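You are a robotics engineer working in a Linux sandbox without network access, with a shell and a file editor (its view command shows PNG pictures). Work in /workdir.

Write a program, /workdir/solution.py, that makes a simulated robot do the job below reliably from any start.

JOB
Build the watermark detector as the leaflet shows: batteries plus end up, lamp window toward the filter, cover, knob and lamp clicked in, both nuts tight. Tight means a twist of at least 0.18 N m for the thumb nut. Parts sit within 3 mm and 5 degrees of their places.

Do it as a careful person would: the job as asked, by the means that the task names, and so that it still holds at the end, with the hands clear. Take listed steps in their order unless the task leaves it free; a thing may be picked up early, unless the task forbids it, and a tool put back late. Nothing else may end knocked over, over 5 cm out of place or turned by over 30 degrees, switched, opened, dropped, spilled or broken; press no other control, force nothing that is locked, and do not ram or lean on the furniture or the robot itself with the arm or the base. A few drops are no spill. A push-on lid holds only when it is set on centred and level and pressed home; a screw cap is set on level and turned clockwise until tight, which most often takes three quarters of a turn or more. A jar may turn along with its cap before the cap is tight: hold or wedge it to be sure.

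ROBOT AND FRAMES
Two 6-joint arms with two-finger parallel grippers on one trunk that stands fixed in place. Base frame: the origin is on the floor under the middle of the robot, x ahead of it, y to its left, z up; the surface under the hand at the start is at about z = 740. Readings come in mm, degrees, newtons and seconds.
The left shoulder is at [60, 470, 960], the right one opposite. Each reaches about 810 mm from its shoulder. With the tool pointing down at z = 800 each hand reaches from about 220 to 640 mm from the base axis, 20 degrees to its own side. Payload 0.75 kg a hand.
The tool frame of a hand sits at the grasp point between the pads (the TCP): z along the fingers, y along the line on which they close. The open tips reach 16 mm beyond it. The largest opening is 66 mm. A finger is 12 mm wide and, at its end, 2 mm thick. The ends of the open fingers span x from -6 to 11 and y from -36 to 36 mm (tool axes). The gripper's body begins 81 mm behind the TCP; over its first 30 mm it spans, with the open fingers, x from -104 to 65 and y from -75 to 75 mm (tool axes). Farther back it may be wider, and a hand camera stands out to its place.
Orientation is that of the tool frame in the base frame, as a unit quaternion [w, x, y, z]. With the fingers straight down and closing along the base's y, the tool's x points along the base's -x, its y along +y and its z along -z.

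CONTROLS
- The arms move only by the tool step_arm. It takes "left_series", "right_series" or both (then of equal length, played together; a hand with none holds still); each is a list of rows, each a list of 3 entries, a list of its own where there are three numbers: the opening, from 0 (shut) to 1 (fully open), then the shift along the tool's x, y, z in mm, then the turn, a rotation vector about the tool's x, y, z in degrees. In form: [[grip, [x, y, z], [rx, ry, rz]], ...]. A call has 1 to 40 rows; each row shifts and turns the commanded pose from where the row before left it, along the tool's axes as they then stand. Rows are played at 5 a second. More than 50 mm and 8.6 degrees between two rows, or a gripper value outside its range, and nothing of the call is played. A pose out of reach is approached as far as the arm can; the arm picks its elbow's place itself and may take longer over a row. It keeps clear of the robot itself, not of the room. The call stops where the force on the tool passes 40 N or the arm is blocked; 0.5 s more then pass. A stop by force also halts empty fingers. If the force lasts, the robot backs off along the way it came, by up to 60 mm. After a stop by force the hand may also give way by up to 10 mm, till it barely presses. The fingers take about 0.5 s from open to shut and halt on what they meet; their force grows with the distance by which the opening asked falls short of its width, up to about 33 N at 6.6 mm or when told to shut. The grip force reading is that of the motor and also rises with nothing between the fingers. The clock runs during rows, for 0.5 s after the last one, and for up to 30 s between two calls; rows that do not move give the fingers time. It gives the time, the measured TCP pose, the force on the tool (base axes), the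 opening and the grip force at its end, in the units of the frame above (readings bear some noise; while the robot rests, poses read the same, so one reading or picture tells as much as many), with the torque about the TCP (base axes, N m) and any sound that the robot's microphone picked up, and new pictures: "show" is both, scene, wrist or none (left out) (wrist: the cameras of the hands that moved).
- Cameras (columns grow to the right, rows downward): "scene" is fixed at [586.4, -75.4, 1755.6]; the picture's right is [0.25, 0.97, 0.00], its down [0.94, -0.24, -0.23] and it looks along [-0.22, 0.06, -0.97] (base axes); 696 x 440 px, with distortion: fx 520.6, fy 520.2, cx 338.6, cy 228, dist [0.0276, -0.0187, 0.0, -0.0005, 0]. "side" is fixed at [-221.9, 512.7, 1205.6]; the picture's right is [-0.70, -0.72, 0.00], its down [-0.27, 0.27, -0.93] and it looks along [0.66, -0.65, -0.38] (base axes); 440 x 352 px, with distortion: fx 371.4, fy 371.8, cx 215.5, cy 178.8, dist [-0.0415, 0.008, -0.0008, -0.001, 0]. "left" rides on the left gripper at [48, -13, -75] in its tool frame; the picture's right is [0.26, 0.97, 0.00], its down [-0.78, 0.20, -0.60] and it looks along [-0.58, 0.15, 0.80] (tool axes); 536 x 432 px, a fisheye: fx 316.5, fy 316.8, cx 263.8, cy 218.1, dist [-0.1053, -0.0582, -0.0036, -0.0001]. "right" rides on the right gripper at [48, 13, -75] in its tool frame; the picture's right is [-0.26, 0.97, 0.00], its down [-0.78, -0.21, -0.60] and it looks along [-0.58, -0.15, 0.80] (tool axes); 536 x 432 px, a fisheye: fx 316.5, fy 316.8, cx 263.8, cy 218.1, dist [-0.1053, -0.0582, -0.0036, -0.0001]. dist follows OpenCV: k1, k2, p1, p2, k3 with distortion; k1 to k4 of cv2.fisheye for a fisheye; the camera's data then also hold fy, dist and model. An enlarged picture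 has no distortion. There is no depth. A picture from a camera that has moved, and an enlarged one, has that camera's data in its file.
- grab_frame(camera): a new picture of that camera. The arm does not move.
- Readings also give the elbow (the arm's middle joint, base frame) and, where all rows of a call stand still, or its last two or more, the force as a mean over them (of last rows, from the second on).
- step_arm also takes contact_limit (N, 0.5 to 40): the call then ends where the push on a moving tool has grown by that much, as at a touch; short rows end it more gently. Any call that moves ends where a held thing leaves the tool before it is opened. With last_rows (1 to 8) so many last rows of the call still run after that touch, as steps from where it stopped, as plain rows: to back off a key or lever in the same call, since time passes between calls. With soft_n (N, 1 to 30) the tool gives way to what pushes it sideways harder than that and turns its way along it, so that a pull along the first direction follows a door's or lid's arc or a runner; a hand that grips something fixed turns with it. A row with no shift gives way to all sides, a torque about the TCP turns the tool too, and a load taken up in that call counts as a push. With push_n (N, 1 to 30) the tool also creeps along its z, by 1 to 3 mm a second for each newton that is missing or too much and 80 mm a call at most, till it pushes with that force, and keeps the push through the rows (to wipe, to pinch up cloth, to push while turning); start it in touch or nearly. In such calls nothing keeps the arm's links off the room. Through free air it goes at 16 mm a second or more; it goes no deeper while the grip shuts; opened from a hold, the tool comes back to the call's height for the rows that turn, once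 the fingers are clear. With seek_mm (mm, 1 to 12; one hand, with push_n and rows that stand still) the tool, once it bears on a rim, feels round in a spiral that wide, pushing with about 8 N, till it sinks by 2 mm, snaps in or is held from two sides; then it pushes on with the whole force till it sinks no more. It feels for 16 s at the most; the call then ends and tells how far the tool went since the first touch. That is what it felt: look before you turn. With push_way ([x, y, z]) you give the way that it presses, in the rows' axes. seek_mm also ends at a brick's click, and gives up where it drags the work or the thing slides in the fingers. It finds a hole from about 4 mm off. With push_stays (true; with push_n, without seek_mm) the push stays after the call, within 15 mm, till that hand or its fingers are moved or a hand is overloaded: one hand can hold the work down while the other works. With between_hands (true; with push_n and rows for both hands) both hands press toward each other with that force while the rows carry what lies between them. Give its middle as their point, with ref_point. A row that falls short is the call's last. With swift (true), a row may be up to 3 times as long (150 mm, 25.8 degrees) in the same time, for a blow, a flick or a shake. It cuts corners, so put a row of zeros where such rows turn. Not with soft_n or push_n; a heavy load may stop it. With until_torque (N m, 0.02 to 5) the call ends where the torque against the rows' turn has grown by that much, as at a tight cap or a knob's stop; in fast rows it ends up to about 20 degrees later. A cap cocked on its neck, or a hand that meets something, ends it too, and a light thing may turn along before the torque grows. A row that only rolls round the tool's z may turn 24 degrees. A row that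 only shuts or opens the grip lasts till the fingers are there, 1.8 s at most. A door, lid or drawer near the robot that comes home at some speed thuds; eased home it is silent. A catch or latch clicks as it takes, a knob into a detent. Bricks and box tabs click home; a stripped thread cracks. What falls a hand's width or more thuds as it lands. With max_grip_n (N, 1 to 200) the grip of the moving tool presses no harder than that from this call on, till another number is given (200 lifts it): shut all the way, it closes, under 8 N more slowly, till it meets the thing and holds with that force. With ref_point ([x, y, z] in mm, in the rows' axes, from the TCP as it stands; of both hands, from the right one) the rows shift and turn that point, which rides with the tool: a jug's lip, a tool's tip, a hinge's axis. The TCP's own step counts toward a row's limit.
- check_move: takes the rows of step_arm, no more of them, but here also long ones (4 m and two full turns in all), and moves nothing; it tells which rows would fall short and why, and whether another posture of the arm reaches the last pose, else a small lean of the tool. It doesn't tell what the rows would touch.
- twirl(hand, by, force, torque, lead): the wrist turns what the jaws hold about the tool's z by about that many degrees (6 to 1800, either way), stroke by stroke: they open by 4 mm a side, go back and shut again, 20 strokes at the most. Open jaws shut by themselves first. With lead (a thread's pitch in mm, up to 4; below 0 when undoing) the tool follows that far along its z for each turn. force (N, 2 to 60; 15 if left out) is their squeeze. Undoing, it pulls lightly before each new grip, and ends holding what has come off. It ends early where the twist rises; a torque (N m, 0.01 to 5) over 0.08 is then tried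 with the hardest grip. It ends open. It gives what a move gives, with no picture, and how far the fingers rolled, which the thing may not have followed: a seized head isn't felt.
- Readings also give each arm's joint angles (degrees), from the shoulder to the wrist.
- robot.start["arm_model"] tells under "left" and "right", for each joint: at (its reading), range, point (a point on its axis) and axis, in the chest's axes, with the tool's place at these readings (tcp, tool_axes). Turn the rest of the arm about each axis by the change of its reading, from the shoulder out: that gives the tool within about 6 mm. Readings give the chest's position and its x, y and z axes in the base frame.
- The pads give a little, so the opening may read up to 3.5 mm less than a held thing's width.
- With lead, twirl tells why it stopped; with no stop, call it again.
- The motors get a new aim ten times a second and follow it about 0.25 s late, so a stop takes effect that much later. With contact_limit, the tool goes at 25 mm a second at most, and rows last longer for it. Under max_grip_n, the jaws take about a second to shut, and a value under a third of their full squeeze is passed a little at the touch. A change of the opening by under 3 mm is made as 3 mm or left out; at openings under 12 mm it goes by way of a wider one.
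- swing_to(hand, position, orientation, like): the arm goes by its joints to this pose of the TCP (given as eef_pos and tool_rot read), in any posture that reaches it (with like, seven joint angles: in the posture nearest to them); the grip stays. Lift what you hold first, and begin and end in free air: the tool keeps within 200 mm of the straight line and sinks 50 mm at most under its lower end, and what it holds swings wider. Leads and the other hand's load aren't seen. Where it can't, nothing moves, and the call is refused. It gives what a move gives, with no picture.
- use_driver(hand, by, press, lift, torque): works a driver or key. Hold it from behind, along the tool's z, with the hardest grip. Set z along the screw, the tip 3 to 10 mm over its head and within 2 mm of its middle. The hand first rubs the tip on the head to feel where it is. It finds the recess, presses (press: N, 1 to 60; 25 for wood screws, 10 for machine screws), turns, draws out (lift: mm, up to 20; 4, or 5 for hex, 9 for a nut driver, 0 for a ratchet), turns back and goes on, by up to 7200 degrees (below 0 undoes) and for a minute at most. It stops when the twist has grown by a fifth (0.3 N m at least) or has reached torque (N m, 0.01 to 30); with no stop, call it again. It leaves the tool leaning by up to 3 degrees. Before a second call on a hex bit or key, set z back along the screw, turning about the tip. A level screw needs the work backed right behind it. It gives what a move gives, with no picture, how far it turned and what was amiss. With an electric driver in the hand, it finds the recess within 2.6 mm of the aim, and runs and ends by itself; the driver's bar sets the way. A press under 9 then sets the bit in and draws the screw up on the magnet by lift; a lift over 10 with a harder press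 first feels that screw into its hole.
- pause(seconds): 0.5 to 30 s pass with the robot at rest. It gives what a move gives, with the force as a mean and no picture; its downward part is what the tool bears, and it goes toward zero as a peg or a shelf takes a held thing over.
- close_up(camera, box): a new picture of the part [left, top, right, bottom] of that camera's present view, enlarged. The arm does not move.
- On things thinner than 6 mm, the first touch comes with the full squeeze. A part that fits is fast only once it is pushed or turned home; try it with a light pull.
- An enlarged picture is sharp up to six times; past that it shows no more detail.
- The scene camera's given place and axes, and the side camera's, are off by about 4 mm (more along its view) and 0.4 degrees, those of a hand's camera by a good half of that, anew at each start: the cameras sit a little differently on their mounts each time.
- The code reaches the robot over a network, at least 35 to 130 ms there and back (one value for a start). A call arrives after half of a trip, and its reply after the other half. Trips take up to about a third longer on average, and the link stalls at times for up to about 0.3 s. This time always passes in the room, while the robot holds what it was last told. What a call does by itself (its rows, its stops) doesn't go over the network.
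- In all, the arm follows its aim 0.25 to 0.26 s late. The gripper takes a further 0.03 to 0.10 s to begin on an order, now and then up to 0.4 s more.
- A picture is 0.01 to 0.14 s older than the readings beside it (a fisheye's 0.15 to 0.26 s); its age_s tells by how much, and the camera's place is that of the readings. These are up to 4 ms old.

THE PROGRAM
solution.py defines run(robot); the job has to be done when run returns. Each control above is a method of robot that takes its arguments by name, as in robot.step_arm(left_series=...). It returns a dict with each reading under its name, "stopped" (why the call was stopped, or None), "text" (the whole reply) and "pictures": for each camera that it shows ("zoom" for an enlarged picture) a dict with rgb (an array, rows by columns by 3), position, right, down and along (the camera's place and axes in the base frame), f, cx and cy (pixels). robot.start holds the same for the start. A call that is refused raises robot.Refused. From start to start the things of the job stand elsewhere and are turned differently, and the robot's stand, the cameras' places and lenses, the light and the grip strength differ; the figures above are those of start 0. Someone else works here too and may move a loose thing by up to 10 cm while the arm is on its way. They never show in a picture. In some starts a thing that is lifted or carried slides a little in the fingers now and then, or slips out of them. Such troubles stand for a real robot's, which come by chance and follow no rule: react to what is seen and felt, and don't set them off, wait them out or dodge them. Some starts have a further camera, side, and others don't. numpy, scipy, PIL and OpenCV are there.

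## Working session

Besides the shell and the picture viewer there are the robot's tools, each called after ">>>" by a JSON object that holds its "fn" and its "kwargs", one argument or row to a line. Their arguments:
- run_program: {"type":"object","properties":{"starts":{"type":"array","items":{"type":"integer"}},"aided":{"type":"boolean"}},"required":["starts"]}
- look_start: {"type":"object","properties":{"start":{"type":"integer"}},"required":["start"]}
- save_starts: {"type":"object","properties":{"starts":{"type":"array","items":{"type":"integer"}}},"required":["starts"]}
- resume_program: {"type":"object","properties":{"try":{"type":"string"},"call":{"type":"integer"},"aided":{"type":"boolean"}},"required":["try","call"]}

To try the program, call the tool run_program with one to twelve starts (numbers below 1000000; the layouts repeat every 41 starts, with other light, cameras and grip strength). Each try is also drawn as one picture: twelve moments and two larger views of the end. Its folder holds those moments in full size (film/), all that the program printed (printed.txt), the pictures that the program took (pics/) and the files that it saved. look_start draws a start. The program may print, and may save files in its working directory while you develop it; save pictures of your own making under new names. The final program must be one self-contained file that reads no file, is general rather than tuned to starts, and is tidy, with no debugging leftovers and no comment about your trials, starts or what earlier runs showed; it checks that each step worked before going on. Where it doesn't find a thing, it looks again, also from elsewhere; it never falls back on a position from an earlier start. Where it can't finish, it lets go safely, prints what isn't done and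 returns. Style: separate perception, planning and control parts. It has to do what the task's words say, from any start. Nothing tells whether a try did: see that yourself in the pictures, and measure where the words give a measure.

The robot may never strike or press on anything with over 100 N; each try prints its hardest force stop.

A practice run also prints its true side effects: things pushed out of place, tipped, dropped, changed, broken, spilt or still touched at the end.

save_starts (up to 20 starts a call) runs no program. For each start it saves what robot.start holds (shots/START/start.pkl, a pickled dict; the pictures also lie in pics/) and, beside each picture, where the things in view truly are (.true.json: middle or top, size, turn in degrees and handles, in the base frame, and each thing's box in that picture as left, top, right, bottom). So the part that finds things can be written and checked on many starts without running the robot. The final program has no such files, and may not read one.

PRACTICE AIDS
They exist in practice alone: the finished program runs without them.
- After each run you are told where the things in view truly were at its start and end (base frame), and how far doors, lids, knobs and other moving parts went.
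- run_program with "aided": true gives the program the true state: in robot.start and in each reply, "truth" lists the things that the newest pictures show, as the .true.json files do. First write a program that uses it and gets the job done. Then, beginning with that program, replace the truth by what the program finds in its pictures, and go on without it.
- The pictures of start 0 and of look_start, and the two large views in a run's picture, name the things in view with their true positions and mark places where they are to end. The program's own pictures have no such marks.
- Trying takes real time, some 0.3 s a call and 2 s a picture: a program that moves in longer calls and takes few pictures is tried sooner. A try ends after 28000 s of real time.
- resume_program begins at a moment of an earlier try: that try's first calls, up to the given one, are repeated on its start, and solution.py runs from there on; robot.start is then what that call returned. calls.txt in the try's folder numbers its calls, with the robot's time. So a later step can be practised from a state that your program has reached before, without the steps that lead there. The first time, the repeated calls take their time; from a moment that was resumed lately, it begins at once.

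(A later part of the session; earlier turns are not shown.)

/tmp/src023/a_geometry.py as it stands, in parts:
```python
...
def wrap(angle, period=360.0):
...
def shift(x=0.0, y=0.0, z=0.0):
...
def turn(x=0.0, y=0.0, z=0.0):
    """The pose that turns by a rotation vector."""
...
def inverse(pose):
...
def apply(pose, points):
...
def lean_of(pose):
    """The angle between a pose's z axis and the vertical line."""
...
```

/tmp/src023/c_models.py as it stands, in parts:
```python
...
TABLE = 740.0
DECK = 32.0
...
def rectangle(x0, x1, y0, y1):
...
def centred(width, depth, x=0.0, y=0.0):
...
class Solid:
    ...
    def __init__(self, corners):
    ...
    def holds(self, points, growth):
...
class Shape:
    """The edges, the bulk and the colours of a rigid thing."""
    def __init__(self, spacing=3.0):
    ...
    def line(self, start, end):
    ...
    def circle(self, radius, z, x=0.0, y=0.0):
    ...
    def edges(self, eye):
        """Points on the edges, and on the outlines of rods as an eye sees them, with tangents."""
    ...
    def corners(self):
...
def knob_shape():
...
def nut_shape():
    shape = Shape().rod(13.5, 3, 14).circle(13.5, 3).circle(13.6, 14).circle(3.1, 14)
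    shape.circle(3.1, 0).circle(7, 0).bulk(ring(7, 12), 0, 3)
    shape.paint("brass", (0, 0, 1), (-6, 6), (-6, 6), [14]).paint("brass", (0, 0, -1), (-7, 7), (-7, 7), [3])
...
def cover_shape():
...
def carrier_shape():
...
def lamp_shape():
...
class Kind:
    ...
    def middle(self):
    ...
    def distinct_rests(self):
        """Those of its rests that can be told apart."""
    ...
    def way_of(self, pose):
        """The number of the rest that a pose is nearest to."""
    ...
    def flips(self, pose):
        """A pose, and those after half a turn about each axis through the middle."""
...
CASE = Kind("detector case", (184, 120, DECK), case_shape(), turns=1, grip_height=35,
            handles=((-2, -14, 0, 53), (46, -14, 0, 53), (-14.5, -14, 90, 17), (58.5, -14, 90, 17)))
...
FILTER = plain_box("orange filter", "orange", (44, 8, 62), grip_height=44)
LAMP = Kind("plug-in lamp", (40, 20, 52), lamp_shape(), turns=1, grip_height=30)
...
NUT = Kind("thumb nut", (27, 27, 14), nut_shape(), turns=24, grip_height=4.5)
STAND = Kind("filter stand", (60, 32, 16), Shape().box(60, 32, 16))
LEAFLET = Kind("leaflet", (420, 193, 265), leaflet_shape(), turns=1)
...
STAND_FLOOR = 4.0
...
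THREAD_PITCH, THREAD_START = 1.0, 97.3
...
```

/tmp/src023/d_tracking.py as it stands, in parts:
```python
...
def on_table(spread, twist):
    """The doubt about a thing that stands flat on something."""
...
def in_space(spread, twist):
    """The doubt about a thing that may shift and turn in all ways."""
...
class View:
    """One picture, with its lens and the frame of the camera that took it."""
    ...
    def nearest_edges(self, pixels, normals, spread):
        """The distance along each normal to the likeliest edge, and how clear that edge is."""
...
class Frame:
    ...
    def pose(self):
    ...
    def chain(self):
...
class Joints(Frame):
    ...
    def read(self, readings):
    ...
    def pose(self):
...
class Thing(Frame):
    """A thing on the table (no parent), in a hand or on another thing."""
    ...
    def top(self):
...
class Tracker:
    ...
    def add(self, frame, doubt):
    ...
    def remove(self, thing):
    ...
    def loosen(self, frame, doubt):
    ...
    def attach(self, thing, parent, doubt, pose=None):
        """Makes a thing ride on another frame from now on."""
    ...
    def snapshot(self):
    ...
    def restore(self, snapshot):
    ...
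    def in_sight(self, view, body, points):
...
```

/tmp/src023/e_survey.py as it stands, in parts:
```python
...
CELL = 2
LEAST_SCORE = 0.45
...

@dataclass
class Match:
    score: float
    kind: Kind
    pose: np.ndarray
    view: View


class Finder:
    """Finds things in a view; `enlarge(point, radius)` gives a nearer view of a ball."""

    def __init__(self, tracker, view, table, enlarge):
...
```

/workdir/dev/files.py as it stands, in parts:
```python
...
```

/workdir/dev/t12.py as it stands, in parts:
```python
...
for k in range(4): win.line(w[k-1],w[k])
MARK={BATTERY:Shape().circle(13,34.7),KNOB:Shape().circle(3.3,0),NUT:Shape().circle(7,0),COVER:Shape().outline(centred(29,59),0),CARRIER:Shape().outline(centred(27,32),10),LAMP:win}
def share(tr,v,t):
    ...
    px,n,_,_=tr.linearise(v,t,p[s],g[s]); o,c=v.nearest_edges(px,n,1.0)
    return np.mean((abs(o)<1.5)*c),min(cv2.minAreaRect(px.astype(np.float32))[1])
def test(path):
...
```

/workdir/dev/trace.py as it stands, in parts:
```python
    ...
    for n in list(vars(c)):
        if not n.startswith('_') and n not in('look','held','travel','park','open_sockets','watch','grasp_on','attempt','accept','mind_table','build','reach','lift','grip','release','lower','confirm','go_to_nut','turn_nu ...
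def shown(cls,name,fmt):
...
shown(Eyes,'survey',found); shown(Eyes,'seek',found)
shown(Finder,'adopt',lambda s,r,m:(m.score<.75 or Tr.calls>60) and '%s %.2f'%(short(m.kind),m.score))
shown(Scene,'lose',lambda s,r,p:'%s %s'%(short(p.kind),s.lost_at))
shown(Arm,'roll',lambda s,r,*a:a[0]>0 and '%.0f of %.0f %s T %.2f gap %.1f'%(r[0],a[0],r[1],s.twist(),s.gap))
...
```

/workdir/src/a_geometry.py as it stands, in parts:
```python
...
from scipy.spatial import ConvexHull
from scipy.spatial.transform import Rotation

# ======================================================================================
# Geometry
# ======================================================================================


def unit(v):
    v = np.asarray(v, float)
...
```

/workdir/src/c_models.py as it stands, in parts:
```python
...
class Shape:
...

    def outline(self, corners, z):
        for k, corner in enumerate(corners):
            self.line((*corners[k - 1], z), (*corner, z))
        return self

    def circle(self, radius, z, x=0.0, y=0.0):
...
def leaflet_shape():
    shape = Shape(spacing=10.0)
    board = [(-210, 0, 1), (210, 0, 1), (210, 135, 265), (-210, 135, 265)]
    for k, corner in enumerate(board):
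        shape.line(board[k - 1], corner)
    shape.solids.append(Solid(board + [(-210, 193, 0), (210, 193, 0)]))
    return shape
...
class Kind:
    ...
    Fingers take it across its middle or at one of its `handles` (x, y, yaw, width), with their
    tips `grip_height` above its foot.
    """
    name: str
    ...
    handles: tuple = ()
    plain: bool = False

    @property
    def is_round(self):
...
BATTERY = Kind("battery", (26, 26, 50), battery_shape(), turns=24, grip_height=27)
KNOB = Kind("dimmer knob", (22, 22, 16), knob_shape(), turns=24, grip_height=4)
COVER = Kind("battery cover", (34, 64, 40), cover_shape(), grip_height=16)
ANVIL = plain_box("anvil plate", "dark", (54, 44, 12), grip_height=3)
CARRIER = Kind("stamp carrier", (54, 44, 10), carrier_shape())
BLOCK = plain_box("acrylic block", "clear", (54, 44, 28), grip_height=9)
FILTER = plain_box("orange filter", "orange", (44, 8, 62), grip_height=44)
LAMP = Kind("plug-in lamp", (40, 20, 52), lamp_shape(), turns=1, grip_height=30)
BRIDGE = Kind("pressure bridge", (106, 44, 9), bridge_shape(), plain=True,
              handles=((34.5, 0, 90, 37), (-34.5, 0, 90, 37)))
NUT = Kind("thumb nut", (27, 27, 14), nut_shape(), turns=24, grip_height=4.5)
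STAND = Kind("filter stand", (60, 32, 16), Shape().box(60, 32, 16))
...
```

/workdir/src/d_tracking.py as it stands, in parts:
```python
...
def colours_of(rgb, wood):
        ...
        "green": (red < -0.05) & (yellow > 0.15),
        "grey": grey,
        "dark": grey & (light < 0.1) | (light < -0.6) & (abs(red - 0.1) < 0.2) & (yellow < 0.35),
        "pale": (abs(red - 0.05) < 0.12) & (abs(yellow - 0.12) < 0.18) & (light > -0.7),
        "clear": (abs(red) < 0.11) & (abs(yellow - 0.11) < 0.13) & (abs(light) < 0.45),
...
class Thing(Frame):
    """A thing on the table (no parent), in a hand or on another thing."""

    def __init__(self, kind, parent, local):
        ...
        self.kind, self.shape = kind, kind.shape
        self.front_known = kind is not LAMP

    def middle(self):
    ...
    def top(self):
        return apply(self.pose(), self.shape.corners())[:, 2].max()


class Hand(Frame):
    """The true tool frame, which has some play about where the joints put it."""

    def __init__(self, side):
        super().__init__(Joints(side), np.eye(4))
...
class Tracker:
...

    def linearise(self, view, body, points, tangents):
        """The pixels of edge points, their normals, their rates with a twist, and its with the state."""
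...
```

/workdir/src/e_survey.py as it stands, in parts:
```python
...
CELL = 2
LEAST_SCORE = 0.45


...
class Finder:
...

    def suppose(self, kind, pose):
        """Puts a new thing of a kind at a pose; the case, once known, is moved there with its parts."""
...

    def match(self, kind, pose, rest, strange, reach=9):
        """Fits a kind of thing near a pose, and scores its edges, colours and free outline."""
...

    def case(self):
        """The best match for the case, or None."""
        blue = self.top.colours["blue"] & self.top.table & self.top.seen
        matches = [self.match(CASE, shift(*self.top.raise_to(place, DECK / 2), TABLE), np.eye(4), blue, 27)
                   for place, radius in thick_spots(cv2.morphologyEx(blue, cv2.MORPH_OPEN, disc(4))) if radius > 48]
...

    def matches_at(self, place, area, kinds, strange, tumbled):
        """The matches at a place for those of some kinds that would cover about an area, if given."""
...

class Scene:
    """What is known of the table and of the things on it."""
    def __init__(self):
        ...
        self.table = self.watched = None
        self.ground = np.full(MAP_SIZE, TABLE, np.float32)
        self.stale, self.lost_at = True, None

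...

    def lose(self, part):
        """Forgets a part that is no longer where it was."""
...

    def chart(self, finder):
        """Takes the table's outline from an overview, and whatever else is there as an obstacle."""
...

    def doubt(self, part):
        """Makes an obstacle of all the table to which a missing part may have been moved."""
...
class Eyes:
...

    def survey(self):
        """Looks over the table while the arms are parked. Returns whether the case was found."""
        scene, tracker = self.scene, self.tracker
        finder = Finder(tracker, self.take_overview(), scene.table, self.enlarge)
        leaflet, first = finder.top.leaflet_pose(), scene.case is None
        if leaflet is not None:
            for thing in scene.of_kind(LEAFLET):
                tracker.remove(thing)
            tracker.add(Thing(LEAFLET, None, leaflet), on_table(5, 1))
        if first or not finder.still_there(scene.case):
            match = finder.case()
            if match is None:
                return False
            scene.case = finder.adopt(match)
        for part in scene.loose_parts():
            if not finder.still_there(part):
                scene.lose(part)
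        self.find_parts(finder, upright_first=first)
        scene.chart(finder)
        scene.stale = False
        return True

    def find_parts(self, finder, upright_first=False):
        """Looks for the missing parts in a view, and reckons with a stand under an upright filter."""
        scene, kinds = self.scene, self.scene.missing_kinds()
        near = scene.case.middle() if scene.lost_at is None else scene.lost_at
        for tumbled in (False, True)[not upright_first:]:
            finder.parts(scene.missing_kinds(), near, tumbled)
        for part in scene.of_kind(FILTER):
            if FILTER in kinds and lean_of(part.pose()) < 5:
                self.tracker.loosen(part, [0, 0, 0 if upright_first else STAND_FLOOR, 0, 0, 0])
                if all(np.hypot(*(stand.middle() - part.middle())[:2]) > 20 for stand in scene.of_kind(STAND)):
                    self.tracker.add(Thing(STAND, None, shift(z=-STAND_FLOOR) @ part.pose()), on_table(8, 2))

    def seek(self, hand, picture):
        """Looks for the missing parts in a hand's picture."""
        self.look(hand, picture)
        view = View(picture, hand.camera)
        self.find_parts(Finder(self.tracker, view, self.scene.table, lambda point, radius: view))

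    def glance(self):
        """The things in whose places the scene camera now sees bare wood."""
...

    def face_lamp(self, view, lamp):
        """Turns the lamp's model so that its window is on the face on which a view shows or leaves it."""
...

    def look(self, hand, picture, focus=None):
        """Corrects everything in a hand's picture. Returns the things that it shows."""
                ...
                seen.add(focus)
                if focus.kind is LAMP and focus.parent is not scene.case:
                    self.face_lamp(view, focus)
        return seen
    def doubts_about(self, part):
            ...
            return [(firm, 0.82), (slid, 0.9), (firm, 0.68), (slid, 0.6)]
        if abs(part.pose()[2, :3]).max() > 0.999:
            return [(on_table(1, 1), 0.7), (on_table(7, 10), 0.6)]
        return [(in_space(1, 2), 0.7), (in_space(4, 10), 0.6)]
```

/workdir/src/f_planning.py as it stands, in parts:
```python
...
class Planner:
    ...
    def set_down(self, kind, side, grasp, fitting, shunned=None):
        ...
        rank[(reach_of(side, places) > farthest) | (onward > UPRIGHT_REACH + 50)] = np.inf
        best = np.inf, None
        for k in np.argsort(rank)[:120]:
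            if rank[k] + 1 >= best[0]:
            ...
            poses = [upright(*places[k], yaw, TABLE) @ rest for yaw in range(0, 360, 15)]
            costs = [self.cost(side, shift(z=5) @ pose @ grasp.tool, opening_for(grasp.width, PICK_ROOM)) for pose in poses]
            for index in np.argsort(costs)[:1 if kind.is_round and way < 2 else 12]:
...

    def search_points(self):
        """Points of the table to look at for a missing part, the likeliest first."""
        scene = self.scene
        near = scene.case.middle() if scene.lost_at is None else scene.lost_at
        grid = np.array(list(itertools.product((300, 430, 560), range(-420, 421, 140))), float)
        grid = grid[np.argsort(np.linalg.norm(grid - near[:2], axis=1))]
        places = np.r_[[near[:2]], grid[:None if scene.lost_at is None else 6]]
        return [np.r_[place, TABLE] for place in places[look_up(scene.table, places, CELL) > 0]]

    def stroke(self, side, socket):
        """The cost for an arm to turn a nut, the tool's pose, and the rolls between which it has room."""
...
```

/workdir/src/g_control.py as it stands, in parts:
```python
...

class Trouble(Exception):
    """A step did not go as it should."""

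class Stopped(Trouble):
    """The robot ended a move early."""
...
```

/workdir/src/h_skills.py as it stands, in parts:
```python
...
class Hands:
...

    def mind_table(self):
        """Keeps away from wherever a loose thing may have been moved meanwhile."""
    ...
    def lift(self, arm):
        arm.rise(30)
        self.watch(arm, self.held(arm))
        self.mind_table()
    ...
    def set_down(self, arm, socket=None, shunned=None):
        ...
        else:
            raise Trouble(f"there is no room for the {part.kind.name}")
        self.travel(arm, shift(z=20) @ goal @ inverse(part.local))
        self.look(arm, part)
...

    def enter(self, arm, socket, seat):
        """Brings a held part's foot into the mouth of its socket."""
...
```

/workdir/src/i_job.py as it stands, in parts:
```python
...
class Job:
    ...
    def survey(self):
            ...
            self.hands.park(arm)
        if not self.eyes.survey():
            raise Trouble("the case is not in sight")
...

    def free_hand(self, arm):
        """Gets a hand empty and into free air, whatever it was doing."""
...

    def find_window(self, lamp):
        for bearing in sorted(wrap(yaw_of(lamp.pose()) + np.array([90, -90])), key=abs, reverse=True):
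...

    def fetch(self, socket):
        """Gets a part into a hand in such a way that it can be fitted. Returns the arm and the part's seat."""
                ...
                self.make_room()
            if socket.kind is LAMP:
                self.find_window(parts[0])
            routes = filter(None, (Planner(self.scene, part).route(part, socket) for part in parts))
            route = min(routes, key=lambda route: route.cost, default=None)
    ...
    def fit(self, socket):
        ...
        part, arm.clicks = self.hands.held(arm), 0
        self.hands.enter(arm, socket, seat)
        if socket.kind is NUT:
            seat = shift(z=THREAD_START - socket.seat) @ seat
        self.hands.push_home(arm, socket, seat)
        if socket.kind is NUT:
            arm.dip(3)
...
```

```bash
cd /workdir; sed -i 's/shape.circle(3.1, 0).circle(7, 0).bulk(ring(7, 12), 0, 3)/shape.circle(3.1, 0).circle(8, 0).bulk(ring(8, 12), 0, 3)/' src/c_models.py; sed -i 's/NUT:Shape().circle(7,0)/NUT:Shape().circle(8,0).circle(8.1,2.9)/; s/(abs(o)<1.5)\*c)/(abs(o)<1.5)*(c>.99))/' dev/t12.py; python3 dev/t12.py
```

```text
batte 1.00(21)/0.29(18) 0.93(33)/0.53(28) 1.00(20)/0.40(20) 0.93(32)/0.40(31) 0.94(26)/0.27(23) 0.87(25)/0.40(22) 0.93(24)/0.50(18) 1.00(24)/0.38(22) 1.00(24)/0.27(21) 0.87(21)/0.27(19) 0.93(33)/0.21(25) 0.93(25)/0.36(19) 1.00(28)/0.38(29) 1.00(34)/0.40(29) 0.94(28)/0.31(27) 0.45(20)/0.73(16)
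knob -/0.00(14) -/0.00(14) -/0.00(14) -/0.00(15) -/0.00(18) -/0.00(17) -/0.00(17) -/0.00(18) -/0.00(13) -/0.00(19) -/0.00(14) -/0.00(14) -/0.00(14) -/0.00(15) -/0.00(14) -/0.00(15)
nut -/0.00(40) -/0.03(38) -/0.07(48) -/0.00(38) -/0.00(37) -/0.13(50) -/0.03(53) -/0.00(48) -/0.10(39) -/0.27(48) -/0.00(47) -/0.00(38) -/0.00(49) -/0.00(48) -/0.00(40) -/0.26(38)
cover -/0.00(80) -/0.00(136) -/0.00(78) -/0.00(76) -/0.00(126) -/0.00(77) -/0.00(121) -/0.00(125) -/0.00(124) -/0.00(81) -/0.00(116) -/0.00(75) -/0.00(132) -/0.00(121) -/0.00(84) -/0.00(79)
carri 1.00(65)/- 0.65(80)/- 0.57(76)/- 1.00(60)/- 1.00(62)/- 0.62(77)/- 1.00(61)/- 1.00(63)/- 0.95(63)/- 1.00(61)/- 0.97(62)/- 1.00(62)/- 1.00(65)/- 0.53(76)/- 0.97(60)/- 0.78(76)/-
lamp 1.00(17)/-/-/0.12(9) 1.00(0)/-/-/0.62(0) -/0.04(15)/0.19(11)/- -/0.08(9)/0.35(6)/- -/0.04(15)/0.15(12)/- -/0.04(15)/0.31(11)/- 1.00(15)/-/-/0.00(11) 1.00(17)/-/-/0.23(9) 0.73(8)/-/-/0.27(5) 0.85(8)/-/-/0.27(5) 1.00(16)/-/-/0.19(12) -/0.00(18)/0.23(10)/- -/0.00(18)/0.19(10)/- -/0.04(18)/0.00(11)/- 1.00(0)/-/-/1.00(0) -/0.00(17)/0.12(10)/-
24 378 -/1.00(13)
24 382 -/1.00(14)
24 524 -/1.00(15)
31 82 -/0.83(39)
31 86 -/0.80(49)
31 104 -/0.85(41)
31 107 -/0.80(38)
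```

```bash
cd /workdir; cat dev/sub.py; cat > /tmp/p1.py <<'E'
exec(open('/workdir/dev/files.py').read())
# ---- models
sub(C,'''    def outline(self, corners, z):
        for k, corner in enumerate(corners):
            self.line((*corners[k - 1], z), (*corner, z))
        return self
''','''    def loop(self, corners):
        for k, corner in enumerate(corners):
            self.line(corners[k - 1], corner)
        return self

    def outline(self, corners, z):
        return self.loop([(*corner, z) for corner in corners])
''')
sub(C,'''    shape = Shape(spacing=10.0)
    board = [(-210, 0, 1), (210, 0, 1), (210, 135, 265), (-210, 135, 265)]
    for k, corner in enumerate(board):
        shape.line(board[k - 1], corner)
''','''    board = [(-210, 0, 1), (210, 0, 1), (210, 135, 265), (-210, 135, 265)]
    shape = Shape(spacing=10.0).loop(board)
''')
sub(C,'''    tips `grip_height` above its foot.
''','''    tips `grip_height` above its foot. The edges of its `mark` tell one face from the opposite one.
''')
sub(C,'''    plain: bool = False
''','''    plain: bool = False
    mark: Shape = None
''')
sub(C,'''knob_shape(), turns=24, grip_height=4)''','''knob_shape(), turns=24, grip_height=4,
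            mark=Shape().circle(3.3, 0))''')
sub(C,'''cover_shape(), grip_height=16)''','''cover_shape(), grip_height=16,
             mark=Shape().outline(centred(29, 59), 0))''')
sub(C,'''carrier_shape())''','''carrier_shape(), mark=Shape().outline(centred(27, 32), 10))''')
sub(C,'''lamp_shape(), turns=1, grip_height=30)''','''lamp_shape(), turns=1, grip_height=30,
            mark=Shape().loop([(x, -10, z) for x, z in rectangle(-13.8, 13.8, 33.8, 47.3)]))''')
sub(C,'''nut_shape(), turns=24, grip_height=4.5)''','''nut_shape(), turns=24, grip_height=4.5,
           mark=Shape().circle(8, 0).circle(8.1, 2.9))''')
# ---- tracking
sub(D,'''    """A thing on the table (no parent), in a hand or on another thing."""
''','''    """A thing that lies loose (no parent), is in a hand or is fitted to another thing.

    It is `oriented` once it is known which way its mark faces.
    """
''')
sub(D,'''        self.front_known = kind is not LAMP
''','''        self.oriented = kind.mark is None
''')
sub(D,'''        return apply(self.pose(), self.shape.corners())[:, 2].max()
''','''        return apply(self.pose(), self.shape.corners())[:, 2].max()

    def lies_flat(self):
        """Whether it has one of its faces on the table, or on the floor of the filter's stand."""
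        lowest = apply(self.pose(), self.shape.corners())[:, 2].min()
        return abs(self.pose()[2, :3]).max() > 0.999 and lowest < TABLE + 2 * STAND_FLOOR
''')
sub(D,'''    def linearise(self, view, body, points, tangents):''','''    def mark_vote(self, view, thing):
        """1 if a thing's mark shows where it should, -1 if it is lacking there, 0 if a view cannot tell."""
        points, tangents = thing.kind.mark.edges(eye=None)
        shown = self.in_sight(view, thing, points)
        if shown.sum() < 0.5 * len(points):
            return 0
        pixels, normals, _, _ = self.linearise(view, thing, points[shown], tangents[shown])
        if min(cv2.minAreaRect(pixels.astype(np.float32))[1]) < 5:
            return 0
        offsets, clear = view.nearest_edges(pixels, normals, 1.0)
        share = np.mean((abs(offsets) < 1.5) & (clear == 1))
        return int(share > 0.6) - int(share < 0.36)

    def linearise(self, view, body, points, tangents):''')
# ---- survey
between(Ev,'''@dataclass
class Match:''','''class Finder:''','''@dataclass
class Match:
    """A pose at which a kind of thing fits a view, flat on the table or else `leaning`."""
    score: float
    kind: Kind
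    pose: np.ndarray
    view: View
    leaning: bool


''')
E
grep -n "def between" -A8 dev/sub.py | head -0; python3 /tmp/p1.py; grep -n "class Match" -A12 src/e_survey.py
```

```text
def sub(f,a,b,n=1):
    s=open(f).read(); assert a in s,(f,a); open(f,'w').write(s.replace(a,b) if n==0 else s.replace(a,b,n))
def between(f,a,b,new):
    s=open(f).read(); i=s.index(a); j=s.index(b,i+1) if b else len(s); open(f,'w').write(s[:i]+new+s[j:])
124:class Match:
125-    """A pose at which a kind of thing fits a view, flat on the table or else `leaning`."""
126-    score: float
127-    kind: Kind
128-    pose: np.ndarray
129-    view: View
130-    leaning: bool
131-
132-
133-class Finder:
134-    """Finds things in a view; `enlarge(point, radius)` gives a nearer view of a ball."""
135-
136-    def __init__(self, tracker, view, table, enlarge):
```

```bash
cd /workdir; cat > /tmp/p2.py <<'E'
exec(open('/workdir/dev/files.py').read())
sub(Ev,'''LEAST_SCORE = 0.45
''','''LEAST_SCORE, SURE_SCORE = 0.45, 0.7
LEANING = [4, 4, 9, 12, 12, 5]
''')
between(Ev,'''    def __init__(self, tracker, view, table, enlarge):''','''    def suppose(''','''    def __init__(self, scene, view, enlarge):
        self.scene, self.tracker = scene, scene.tracker
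        self.view, self.enlarge, self.top = view, enlarge, TopView(view, scene.table)

    def unexplained(self):
        """What lies on the table besides the known things, the fingers and the old clutter."""
        known = self.tracker.things + self.view.camera.chain()[1:2]
        return self.top.unexplained(known) & (1 - self.scene.clutter)

''')
between(Ev,'''    def match(self, kind, pose, rest, strange, reach=9):''','''    def case(self):''','''    def score(self, view, thing, **options):
        """Fits a thing to a view, and tells how well its edges and its colours agree with it."""
        share = self.tracker.align(view, thing, **options)
        return share * (0.4 + 0.6 * self.tracker.colour_score(view, thing))

    def match(self, kind, place, rest, reach, strange=None):
        """Fits a kind of thing near a place. An outline that runs through strange cells counts against it."""
        tracker, pose = self.tracker, shift(*place) @ rest
        view = self.enlarge(apply(pose, kind.middle), kind.radius + reach + 15)
        before = tracker.snapshot()
        thing = self.suppose(kind, pose)
        self.sweep(view, thing, rest, reach)
        swept, origin, matches = tracker.snapshot(), thing.local @ inverse(rest), []
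        silhouette = self.top.silhouette([thing])
        yaws = (0, 180) if kind.turns == 1 or lean_of(rest) > 1 else (0,)
        for yaw, leaning in itertools.product(yaws, (False, True) if view.fisheye else (False,)):
            tracker.restore(swept)
            tracker.attach(thing, None, LEANING if leaning else on_table(200, 4), origin @ turn(z=yaw) @ rest)
            score = self.score(view, thing, needed=0.4, search=leaning) * (0.9 if leaning else 1)
            matches.append(Match(score * (1 if rest[2, 2] > 0.9 else 0.93), kind, thing.local, view, leaning))
        tracker.restore(before)
        best = max(matches, key=lambda match: match.score)
        if strange is not None:
            border = cv2.dilate(silhouette, disc(4)) > cv2.dilate(silhouette, disc(2))
            best.score *= 1 - strange[border].sum() / (1 + border.sum())
        return best

    def adopt(self, match):
        thing = self.suppose(match.kind, match.pose)
        self.tracker.align(match.view, thing, needed=0.0, search=False)
        self.tracker.loosen(thing, in_space(3, 4) if match.leaning else on_table(2, 0.7))
        return thing

    def still_there(self, thing):
        """Whether a known thing shows about where it was, or cannot be seen there anyway."""
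        if len(self.tracker.visible_edges(self.view, thing)[0]) < 24:
            return True
        view = self.enlarge(thing.middle(), thing.kind.radius + 20)
        return self.score(view, thing, doubt=on_table(3, 2), needed=0.5) > LEAST_SCORE

''')
sub(Ev,'''self.match(CASE, shift(*self.top.raise_to(place, DECK / 2), TABLE), np.eye(4), blue, 27)''','''self.match(CASE, (*self.top.raise_to(place, DECK / 2), TABLE), np.eye(4), 27, blue)''')
between(Ev,'''    def matches_at(''','''class Scene:''','''    def matches_at(self, spot, area, strange, tumbled):
        """The matches at a spot for those missing parts that would cover about an area, if given."""
        for kind in dict.fromkeys(self.scene.missing_kinds()):
            for rest in kind.distinct_rests()[:None if tumbled else 1]:
                floor = STAND_FLOOR * (kind is FILTER and lean_of(rest) < 1)
                place = *self.top.raise_to(spot, floor + apply(rest, kind.middle)[2]), TABLE + floor
                covered = self.top.silhouette([Thing(kind, None, shift(*place) @ rest)]).sum() * CELL**2
                if area is None or 0.7 * covered - 450 < area < 1.25 * covered + 900:
                    yield self.match(kind, place, rest, 18 if area is None else 12, strange)

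    def parts(self, near, tumbled):
        """Adds the missing parts that it finds, looking near a point first. Returns their scores."""
        scores = {}
        for crowded in (False, True):
            missing, strange, matches = self.scene.missing_kinds(), self.unexplained(), []
            spots = [(spot, None) for spot, _ in thick_spots(strange)] if crowded else blobs(strange)
            spots.sort(key=lambda spot: np.hypot(*(spot[0] - near[:2])))
            for spot, area in spots[:len(missing) + 8]:
                sure = [match.kind for match in matches if match.score > 0.6]
                if all(sure.count(kind) >= missing.count(kind) for kind in missing):
                    break
                here = self.matches_at(spot, area, strange, tumbled)
                matches += sorted(here, key=lambda match: -match.score)[:1]
            for match in sorted(matches, key=lambda match: -match.score):
                silhouette = self.top.silhouette([Thing(match.kind, None, match.pose)]) > 0
                wanted = match.score > LEAST_SCORE and match.kind in self.scene.missing_kinds()
                if wanted and self.unexplained()[silhouette].mean() > 0.2:
                    scores[self.adopt(match)] = match.score
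        return scores

    def rummage(self, kind, near):
        """Tries a missing part all round a point, also on top of other things; adds it if it fits."""
        matches = []
        for step in itertools.product((0, -32, 32), repeat=2):
            spot = near[:2] + step
            floors = {self.scene.height_at(spot, radius) for radius in (0, 0.6 * kind.radius)}
            for floor, rest in itertools.product(floors, kind.distinct_rests()):
                matches.append(self.match(kind, (*spot, floor), rest, 18))
            best = max(matches, key=lambda match: match.score)
            if best.score > 0.8:
                break
        if best.score > 0.6:
            self.adopt(best)


''')
sub(Ev,'''        self.ground = np.full(MAP_SIZE, TABLE, np.float32)
''','''        self.clutter = np.zeros(MAP_SIZE // CELL, np.uint8)
        self.ground = np.full(MAP_SIZE, TABLE, np.float32)
''')
sub(Ev,'''    def lose(self, part):''','''    def height_at(self, spot, radius):
        """The highest top of the table and of the kit within a radius of a spot."""
        tops = [TABLE]
        for thing in set(self.things) - set(self.of_kind(LEAFLET)):
            for solid in thing.shape.solids:
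                corners = apply(thing.pose(), solid.corners)
                outline = cv2.convexHull(corners[:, :2].astype(np.float32))
                if cv2.pointPolygonTest(outline, spot.tolist(), True) >= -radius:
                    tops.append(round(corners[:, 2].max()))
        return max(tops)

    def lose(self, part):''')
between(Ev,'''    def chart(self, finder):''','''    def doubt(self, part):''','''    def chart(self, top):
        """Takes the table's outline from an overview, and whatever else is there as an obstacle."""
        self.table, self.watched = top.table, top.table & top.seen
        others = cv2.morphologyEx(top.unexplained(self.things), cv2.MORPH_OPEN, disc(3))
        if not self.missing_kinds() and not self.clutter.any():
            self.clutter = cv2.dilate(others, disc(3))
        others = np.kron(cv2.dilate(others, disc(6)), np.ones((CELL, CELL), np.float32))
        self.ground = TABLE + CLUTTER_HEIGHT * others
        self.ground[:int(TRUNK_FRONT - MAP_CORNER[0])] = TRUNK_TOP

''')
between(Ev,'''    def survey(self):''','''    def glance(self):''','''    def survey(self):
        """Looks over the table while the arms are parked. Returns the finds that need a nearer look."""
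        scene, tracker = self.scene, self.tracker
        finder = Finder(scene, self.take_overview(), self.enlarge)
        leaflet, untouched = finder.top.leaflet_pose(), scene.case is None
        if leaflet is not None:
            for thing in scene.of_kind(LEAFLET):
                tracker.remove(thing)
            tracker.add(Thing(LEAFLET, None, leaflet), on_table(5, 1))
        if untouched or not finder.still_there(scene.case):
            match = finder.case()
            if match is None:
                raise Trouble("the case is not in sight")
            scene.case = finder.adopt(match)
        for part in scene.loose_parts():
            if not finder.still_there(part):
                scene.lose(part)
        near = scene.case.middle() if scene.lost_at is None else scene.lost_at
        if untouched:
            for part in finder.parts(near, tumbled=False):
                part.oriented = part.kind is not LAMP
        finds = finder.parts(near, tumbled=True)
        self.add_stand(finds)
        scene.chart(finder.top)
        return [part for part in finds if finds[part] < SURE_SCORE or part.kind.way_of(part.pose())]

    def add_stand(self, finds):
        """Reckons with a stand under an upright filter, though one found anew may also be without."""
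        for part in set(self.scene.of_kind(FILTER)) & set(self.scene.loose_parts()):
            if lean_of(part.pose()) < 5:
                self.tracker.loosen(part, [0, 0, STAND_FLOOR * (part in finds), 0, 0, 0])
                offsets = [stand.middle() - part.middle() for stand in self.scene.of_kind(STAND)]
                if all(np.hypot(*offset[:2]) > 20 for offset in offsets):
                    stand = Thing(STAND, None, shift(z=-STAND_FLOOR) @ part.pose())
                    self.tracker.add(stand, on_table(8, 2))

    def seek(self, hand, picture, near, thorough):
        """Looks for the missing parts in a hand's picture, near a point first."""
        self.look(hand, picture)
        view = View(picture, hand.camera)
        finder = Finder(self.scene, view, lambda point, radius: view)
        if thorough:
            for kind in self.scene.missing_kinds():
                finder.rummage(kind, near)
        finder.parts(near, tumbled=True)
        self.add_stand(self.scene.loose_parts())

''')
between(Ev,'''    def face_lamp(''','''    def look(self, hand, picture, focus=None):''','''    def orient(self, view, part):
        """Flips a part's model so that its mark is where a view shows it, or else where it is hidden."""
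        before, poses, votes = self.tracker.snapshot(), part.kind.flips(part.local), []
        for pose in poses:
            part.local = pose
            self.tracker.align(view, part, in_space(1.5, 1), 0.3)
            votes.append(self.tracker.mark_vote(view, part))
            self.tracker.restore(before)
        part.local = poses[np.argmax(votes)]
        part.oriented = 1 in votes or any(votes) and part.kind.turns > 1

''')
sub(Ev,'''                if focus.kind is LAMP and focus.parent is not scene.case:
                    self.face_lamp(view, focus)''','''                if not focus.oriented and focus.parent is not scene.case:
                    self.orient(view, focus)''')
sub(Ev,'''        if abs(part.pose()[2, :3]).max() > 0.999:
            return [(on_table(1, 1), 0.7), (on_table(7, 10), 0.6)]''','''        if part.lies_flat():
            return [(on_table(1, 1), 0.7), (on_table(7, 10), 0.6), (LEANING, 0.85)]''')
# Trouble is now needed by perception too
between(G,'''class Trouble(Exception):''','''class Stopped''','')
sub(A,'''from scipy.spatial.transform import Rotation

''','''from scipy.spatial.transform import Rotation


class Trouble(Exception):
    """A step did not go as it should."""


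''')
# ---- planning
between(F,'''    def search_points(self):''','''    def stroke(''','''    def search_points(self):
        """Points of the table to look at for a missing part, the likeliest first."""
        scene = self.scene
        near = scene.case.middle() if scene.lost_at is None else scene.lost_at
        grid = np.array(list(itertools.product((300, 430, 560), range(-420, 421, 140), [TABLE])))
        grid = grid[look_up(scene.table, grid, CELL) > 0]
        return grid[np.argsort(np.linalg.norm(grid - near, axis=1))][:None if scene.lost_at is None else 8]

''')
sub(F,'''        best = np.inf, None
        for k in np.argsort(rank)[:120]:''','''        hover = shift(z=5 - min(0, apply(rest @ grasp.tool, FINGER_SKIN)[:, 2].min()))
        best = np.inf, None
        for k in np.argsort(rank)[:120]:''')
sub(F,'''self.cost(side, shift(z=5) @ pose @ grasp.tool,''','''self.cost(side, hover @ pose @ grasp.tool,''')
# ---- skills
sub(H,'''    def mind_table(self):''','''    def seek(self, point, bearing, thorough):
        """Looks round a point for the parts that are missing, if any; for a thorough look, from near."""
        arm = self.scene.missing_kinds() and self.peer(point, bearing, (190, 250) if thorough else (250,))
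        if arm:
            self.eyes.seek(arm.hand, arm.picture(), point, thorough)

    def refit(self, part):
        """Finds a part anew from near."""
        point = part.middle()
        arm = self.peer(point, 180)
        if arm:
            self.tracker.remove(part)
            self.eyes.seek(arm.hand, arm.picture(), point, thorough=True)

    def mind_table(self):''')
sub(H,'''    def enter(self, arm, socket, seat):''','''    def let_down(self, arm):
        """Lets go of a held part on whatever is right below it."""
        part = self.held(arm)
        self.lower(arm, shift(z=TABLE - part.middle()[2]) @ part.pose())
        self.release(arm, None, PICK_ROOM)
        self.scene.lose(part)

    def enter(self, arm, socket, seat):''')
sub(H,'''        else:
            raise Trouble(f"there is no room for the {part.kind.name}")''','''        else:
            self.let_down(arm)
            raise Trouble(f"there is no room for the {part.kind.name}")''')
# ---- job
between(J,'''        if not self.eyes.survey():''','''    def free_hand''','''        doubtful = self.eyes.survey()
        if not self.calibrated:
            for arm in self.hands.arms.values():
                self.hands.calibrate(arm)
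            self.calibrated = True
        for part in doubtful:
            self.hands.refit(part)
        if self.scene.missing_kinds():
            self.search()
        self.scene.stale = False

    def search(self):
        """Looks for missing parts where one was lost, from several sides, and then all over the table."""
        if self.scene.lost_at is not None:
            for bearing in (180, 90, -90):
                self.hands.seek(np.r_[self.scene.lost_at[:2], TABLE + 15], bearing, thorough=True)
        for point in Planner(self.scene).search_points():
            self.hands.seek(point, 180, thorough=False)

''')
sub(J,'''            arm.rise(30)
            self.hands.look(arm, part)''','''            arm.rise(np.clip(TABLE + 170 - arm.hand.pose()[2, 3], 0, 30))
            self.hands.look(arm, part)''')
between(J,'''    def find_window(''','''    def fetch(''','''    def find_mark(self, part):
        """Looks at a part from the two sides on which its mark may be, till it is known where it is."""
        x, y, z = part.pose()[:3, 1 if part.kind is LAMP else 2]
        bearings = wrap(np.degrees(np.arctan2(y, x)) * (abs(z) < 0.7) + np.array([180, 0]))
        for bearing in sorted(bearings, key=abs, reverse=True):
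            if not part.oriented:
                self.hands.inspect(part, bearing)

''')
sub(J,'''            if socket.kind is LAMP:
                self.find_window(parts[0])
''','''            for part in parts:
                self.find_mark(part)
''')
sub(J,'''        self.hands.enter(arm, socket, seat)
        if socket.kind is NUT:
            seat = shift(z=THREAD_START - socket.seat) @ seat
        self.hands.push_home(arm, socket, seat)
''','''        self.hands.enter(arm, socket, seat)
        if socket.kind is NUT:
            seat = shift(z=THREAD_START - socket.seat) @ seat
        self.hands.push_home(arm, socket, seat)
''')
sub(TR,"'fetch','slack','peer')","'fetch','slack','peer','find_mark','seek')")
sub(TR,"shown(Scene,'lose'","shown(Eyes,'orient',lambda s,r,v,p:'%s way %d %s'%(short(p.kind),p.kind.way_of(p.pose()),p.oriented))\nshown(Scene,'lose'")
sub(TR,"'%s %.2f'%(short(m.kind),m.score))","'%s %.2f %s tilt %.0f z %.0f'%(short(m.kind),m.score,'leaning'*m.leaning,np.degrees(np.arccos(m.pose[2,2].clip(-1,1))),apply(m.pose,m.kind.middle)[2]))")
E
python3 /tmp/p2.py; cat > dev/t13.py <<'E'
"""offline refit: t13.py look.pkl[:kind] ..."""
exec(open('/workdir/dev/t11.py').read().split("if __name__")[0])
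_m=Finder.match
def m(s,kind,place,rest,*a):
    r=_m(s,kind,place,rest,*a); LOG.append(r); return r
Finder.match=m; LOG=[]
def tilt(p): return np.degrees(np.arccos(p[2,2].clip(-1,1)))
def refit(path,draw=None):
    path,*k=path.split(':'); sc,hand,f,p,T=load(path); e=eyes_for(sc)
    if not hasattr(sc,'clutter'): sc.clutter=np.zeros(MAP_SIZE//CELL,np.uint8)
    for t in sc.things: t.oriented=True
    kind=globals()[k[0]] if k else f.kind; near=f.middle() if f else sc.lost_at
    if f: sc.tracker.remove(f)
    old=list(sc.things); LOG.clear(); t0=time.time(); e.seek(hand,p,near,True)
    new=[t for t in sc.things if t not in old and t.kind is kind]
    x=min([x for x in T if x['name']==kind.name],key=lambda x:np.linalg.norm(x['centre']-near),default=None)
    best=sorted(LOG,key=lambda r:-r.score)[:3]
    print(path[-24:],kind.name[-6:],'%.0fs n%d'%(time.time()-t0,len(LOG)),[((t.middle()-x['centre']).round().tolist(),round(tilt(t.pose()))) for t in new if x],'true',x and x['tilt'],' '.join('%.2f%s%d'%(r.score,'L' if r.leaning else 'f',r.kind.way_of(r.pose)) for r in best))
    if draw is not None: draw.append(overlay(sc.tracker,View(p,hand.camera),new,1,(255,0,255)))
if __name__=='__main__':
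    for a in sys.argv[1:]: refit(a)
E
R=runs/023_start; python3 dev/t13.py ${R}30/st/look0107.pkl ${R}30/st/look0125.pkl ${R}29/st/look0207.pkl:FILTER ${R}29/st/look0210.pkl ${R}24/st/look0378.pkl ${R}31/st/look0082.pkl ${R}25/st/look0348.pkl ${R}29/st/look0074.pkl
```

```text
_start30/st/look0107.pkl filter 14s n30 [([3.0, -1.0, 0.0], 74)] true 105 0.77L2 0.77L2 0.66L2
_start30/st/look0125.pkl filter 13s n30 [([3.0, -1.0, 0.0], 106)] true 105 0.77L2 0.77L2 0.72L2
_start29/st/look0207.pkl filter 14s n33 [([-36.0, -43.0, -9.0], 42)] true 108 0.82L0 0.63L0 0.60L2
_start29/st/look0210.pkl filter 11s n33 [([-21.0, -13.0, 9.0], 4)] true 108 0.62L0 0.59L2 0.59L2
_start24/st/look0378.pkl r knob 1s n3 [([2.0, 4.0, 0.0], 0)] true 180 1.00f0 0.90f1 0.63f2
_start31/st/look0082.pkl mb nut 1s n3 [([1.0, -0.0, -0.0], 180)] true 180 0.86f1 0.80L0 0.57L2
_start25/st/look0348.pkl n lamp 36s n72 [([-5.0, 0.0, 0.0], 90)] true 90 0.74f2 0.72L2 0.66L2
_start29/st/look0074.pkl attery 1s n3 [([0.0, -3.0, -0.0], 0)] true 0 0.92f0 0.52f1 0.22f2
```

```bash
cd /workdir; cat > /tmp/p3.py <<'E'
exec(open('/workdir/dev/files.py').read())
sub(D,'''        "grey": grey,
''','''        "grey": grey,
        "glare": light > 0.2,
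''')
sub(D,'''        shown = self.in_sight(view, thing, points)
        return right[shown]''','''        shown = self.in_sight(view, thing, points) & (right | ~colours["glare"])
        return right[shown]''')
sub(Ev,'''                matches.append(self.match(kind, (*spot, floor), rest, 18))
''','''                match = self.match(kind, (*spot, floor), rest, 18)
                match.score *= self.scene.has_room(kind, match.pose)
                matches.append(match)
''')
sub(Ev,'''    def lose(self, part):''','''    def has_room(self, kind, pose):
        """Whether a part can be at a pose without much of it lying deep in the table or in the kit."""
        points = apply(pose, np.concatenate(kind.shape.points))
        buried = points[:, 2] < TABLE - 4
        for thing in self.things:
            for solid in thing.shape.solids * (thing.kind is not STAND or lean_of(pose) > 5):
                buried |= solid.holds(apply(inverse(thing.pose()), points), -3)
        return buried.mean() < 0.05

    def lose(self, part):''')
E
python3 /tmp/p3.py; cat > /tmp/t.py <<'E'
exec(open('/workdir/dev/t13.py').read().split("\nif __name__")[0])
D=[]
for a in sys.argv[1:]: refit(a,D)
while len(D)%2: D.append(D[0]*0)
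cv2.imwrite('/workdir/view/m.jpg',np.vstack([np.hstack(D[i:i+2]) for i in range(0,len(D),2)]))
E
R=runs/023_start; python3 /tmp/t.py ${R}30/st/look0107.pkl ${R}29/st/look0207.pkl:FILTER ${R}29/st/look0210.pkl ${R}25/st/look0348.pkl
```

```text
Traceback (most recent call last):
  File "/tmp/t.py", line 3, in <module>
    for a in sys.argv[1:]: refit(a,D)
                           ~~~~~^^^^^
  File "<string>", line 14, in refit
  File "/workdir/src/e_survey.py", line 410, in seek
    finder.rummage(kind, near)
    ~~~~~~~~~~~~~~^^^^^^^^^^^^
  File "/workdir/src/e_survey.py", line 255, in rummage
    match.score *= self.scene.has_room(kind, match.pose)
                   ~~~~~~~~~~~~~~~~~~~^^^^^^^^^^^^^^^^^^
  File "/workdir/src/e_survey.py", line 304, in has_room
    for solid in thing.shape.solids * (thing.kind is not STAND or lean_of(pose) > 5):
                 ~~~~~~~~~~~~~~~~~~~^~~~~~~~~~~~~~~~~~~~~~~~~~~~~~~~~~~~~~~~~~~~~~~~
TypeError: can't multiply sequence by non-int of type 'numpy.bool'
```

View /workdir/view/m.jpg

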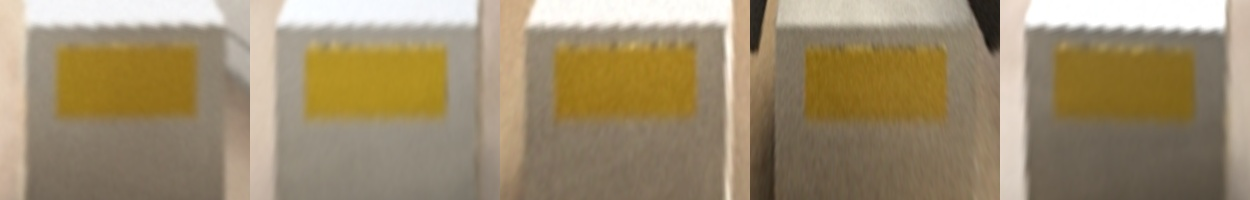

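```bash
cd /workdir; cat > /tmp/p3.py <<'E'
exec(open('/workdir/dev/files.py').read())
sub(Ev,'''            for solid in thing.shape.solids * (thing.kind is not STAND or lean_of(pose) > 5):
                buried |= solid.holds(apply(inverse(thing.pose()), points), -3)
''','''            if thing.kind is not STAND or lean_of(pose) > 5:
                for solid in thing.shape.solids:
                    buried |= solid.holds(apply(inverse(thing.pose()), points), -3)
''')
E
python3 /tmp/p3.py; R=runs/023_start; python3 /tmp/t.py ${R}30/st/look0107.pkl ${R}29/st/look0207.pkl:FILTER ${R}29/st/look0210.pkl ${R}25/st/look0348.pkl
```

```text
_start30/st/look0107.pkl filter 16s n30 [([3.0, -1.0, 0.0], 74)] true 105 0.77L2 0.77L2 0.66L2
_start29/st/look0207.pkl filter 13s n36 [([1.0, -1.0, -2.0], 108)] true 108 0.73L2 0.64L2 0.63L2
_start29/st/look0210.pkl filter 2s n3 [([-1.0, -1.0, 3.0], 72)] true 108 0.84L2 0.32f0 0.26L3
_start25/st/look0348.pkl n lamp 51s n72 [([-5.0, 0.0, 0.0], 90)] true 90 0.74f2 0.72L2 0.68f4
```

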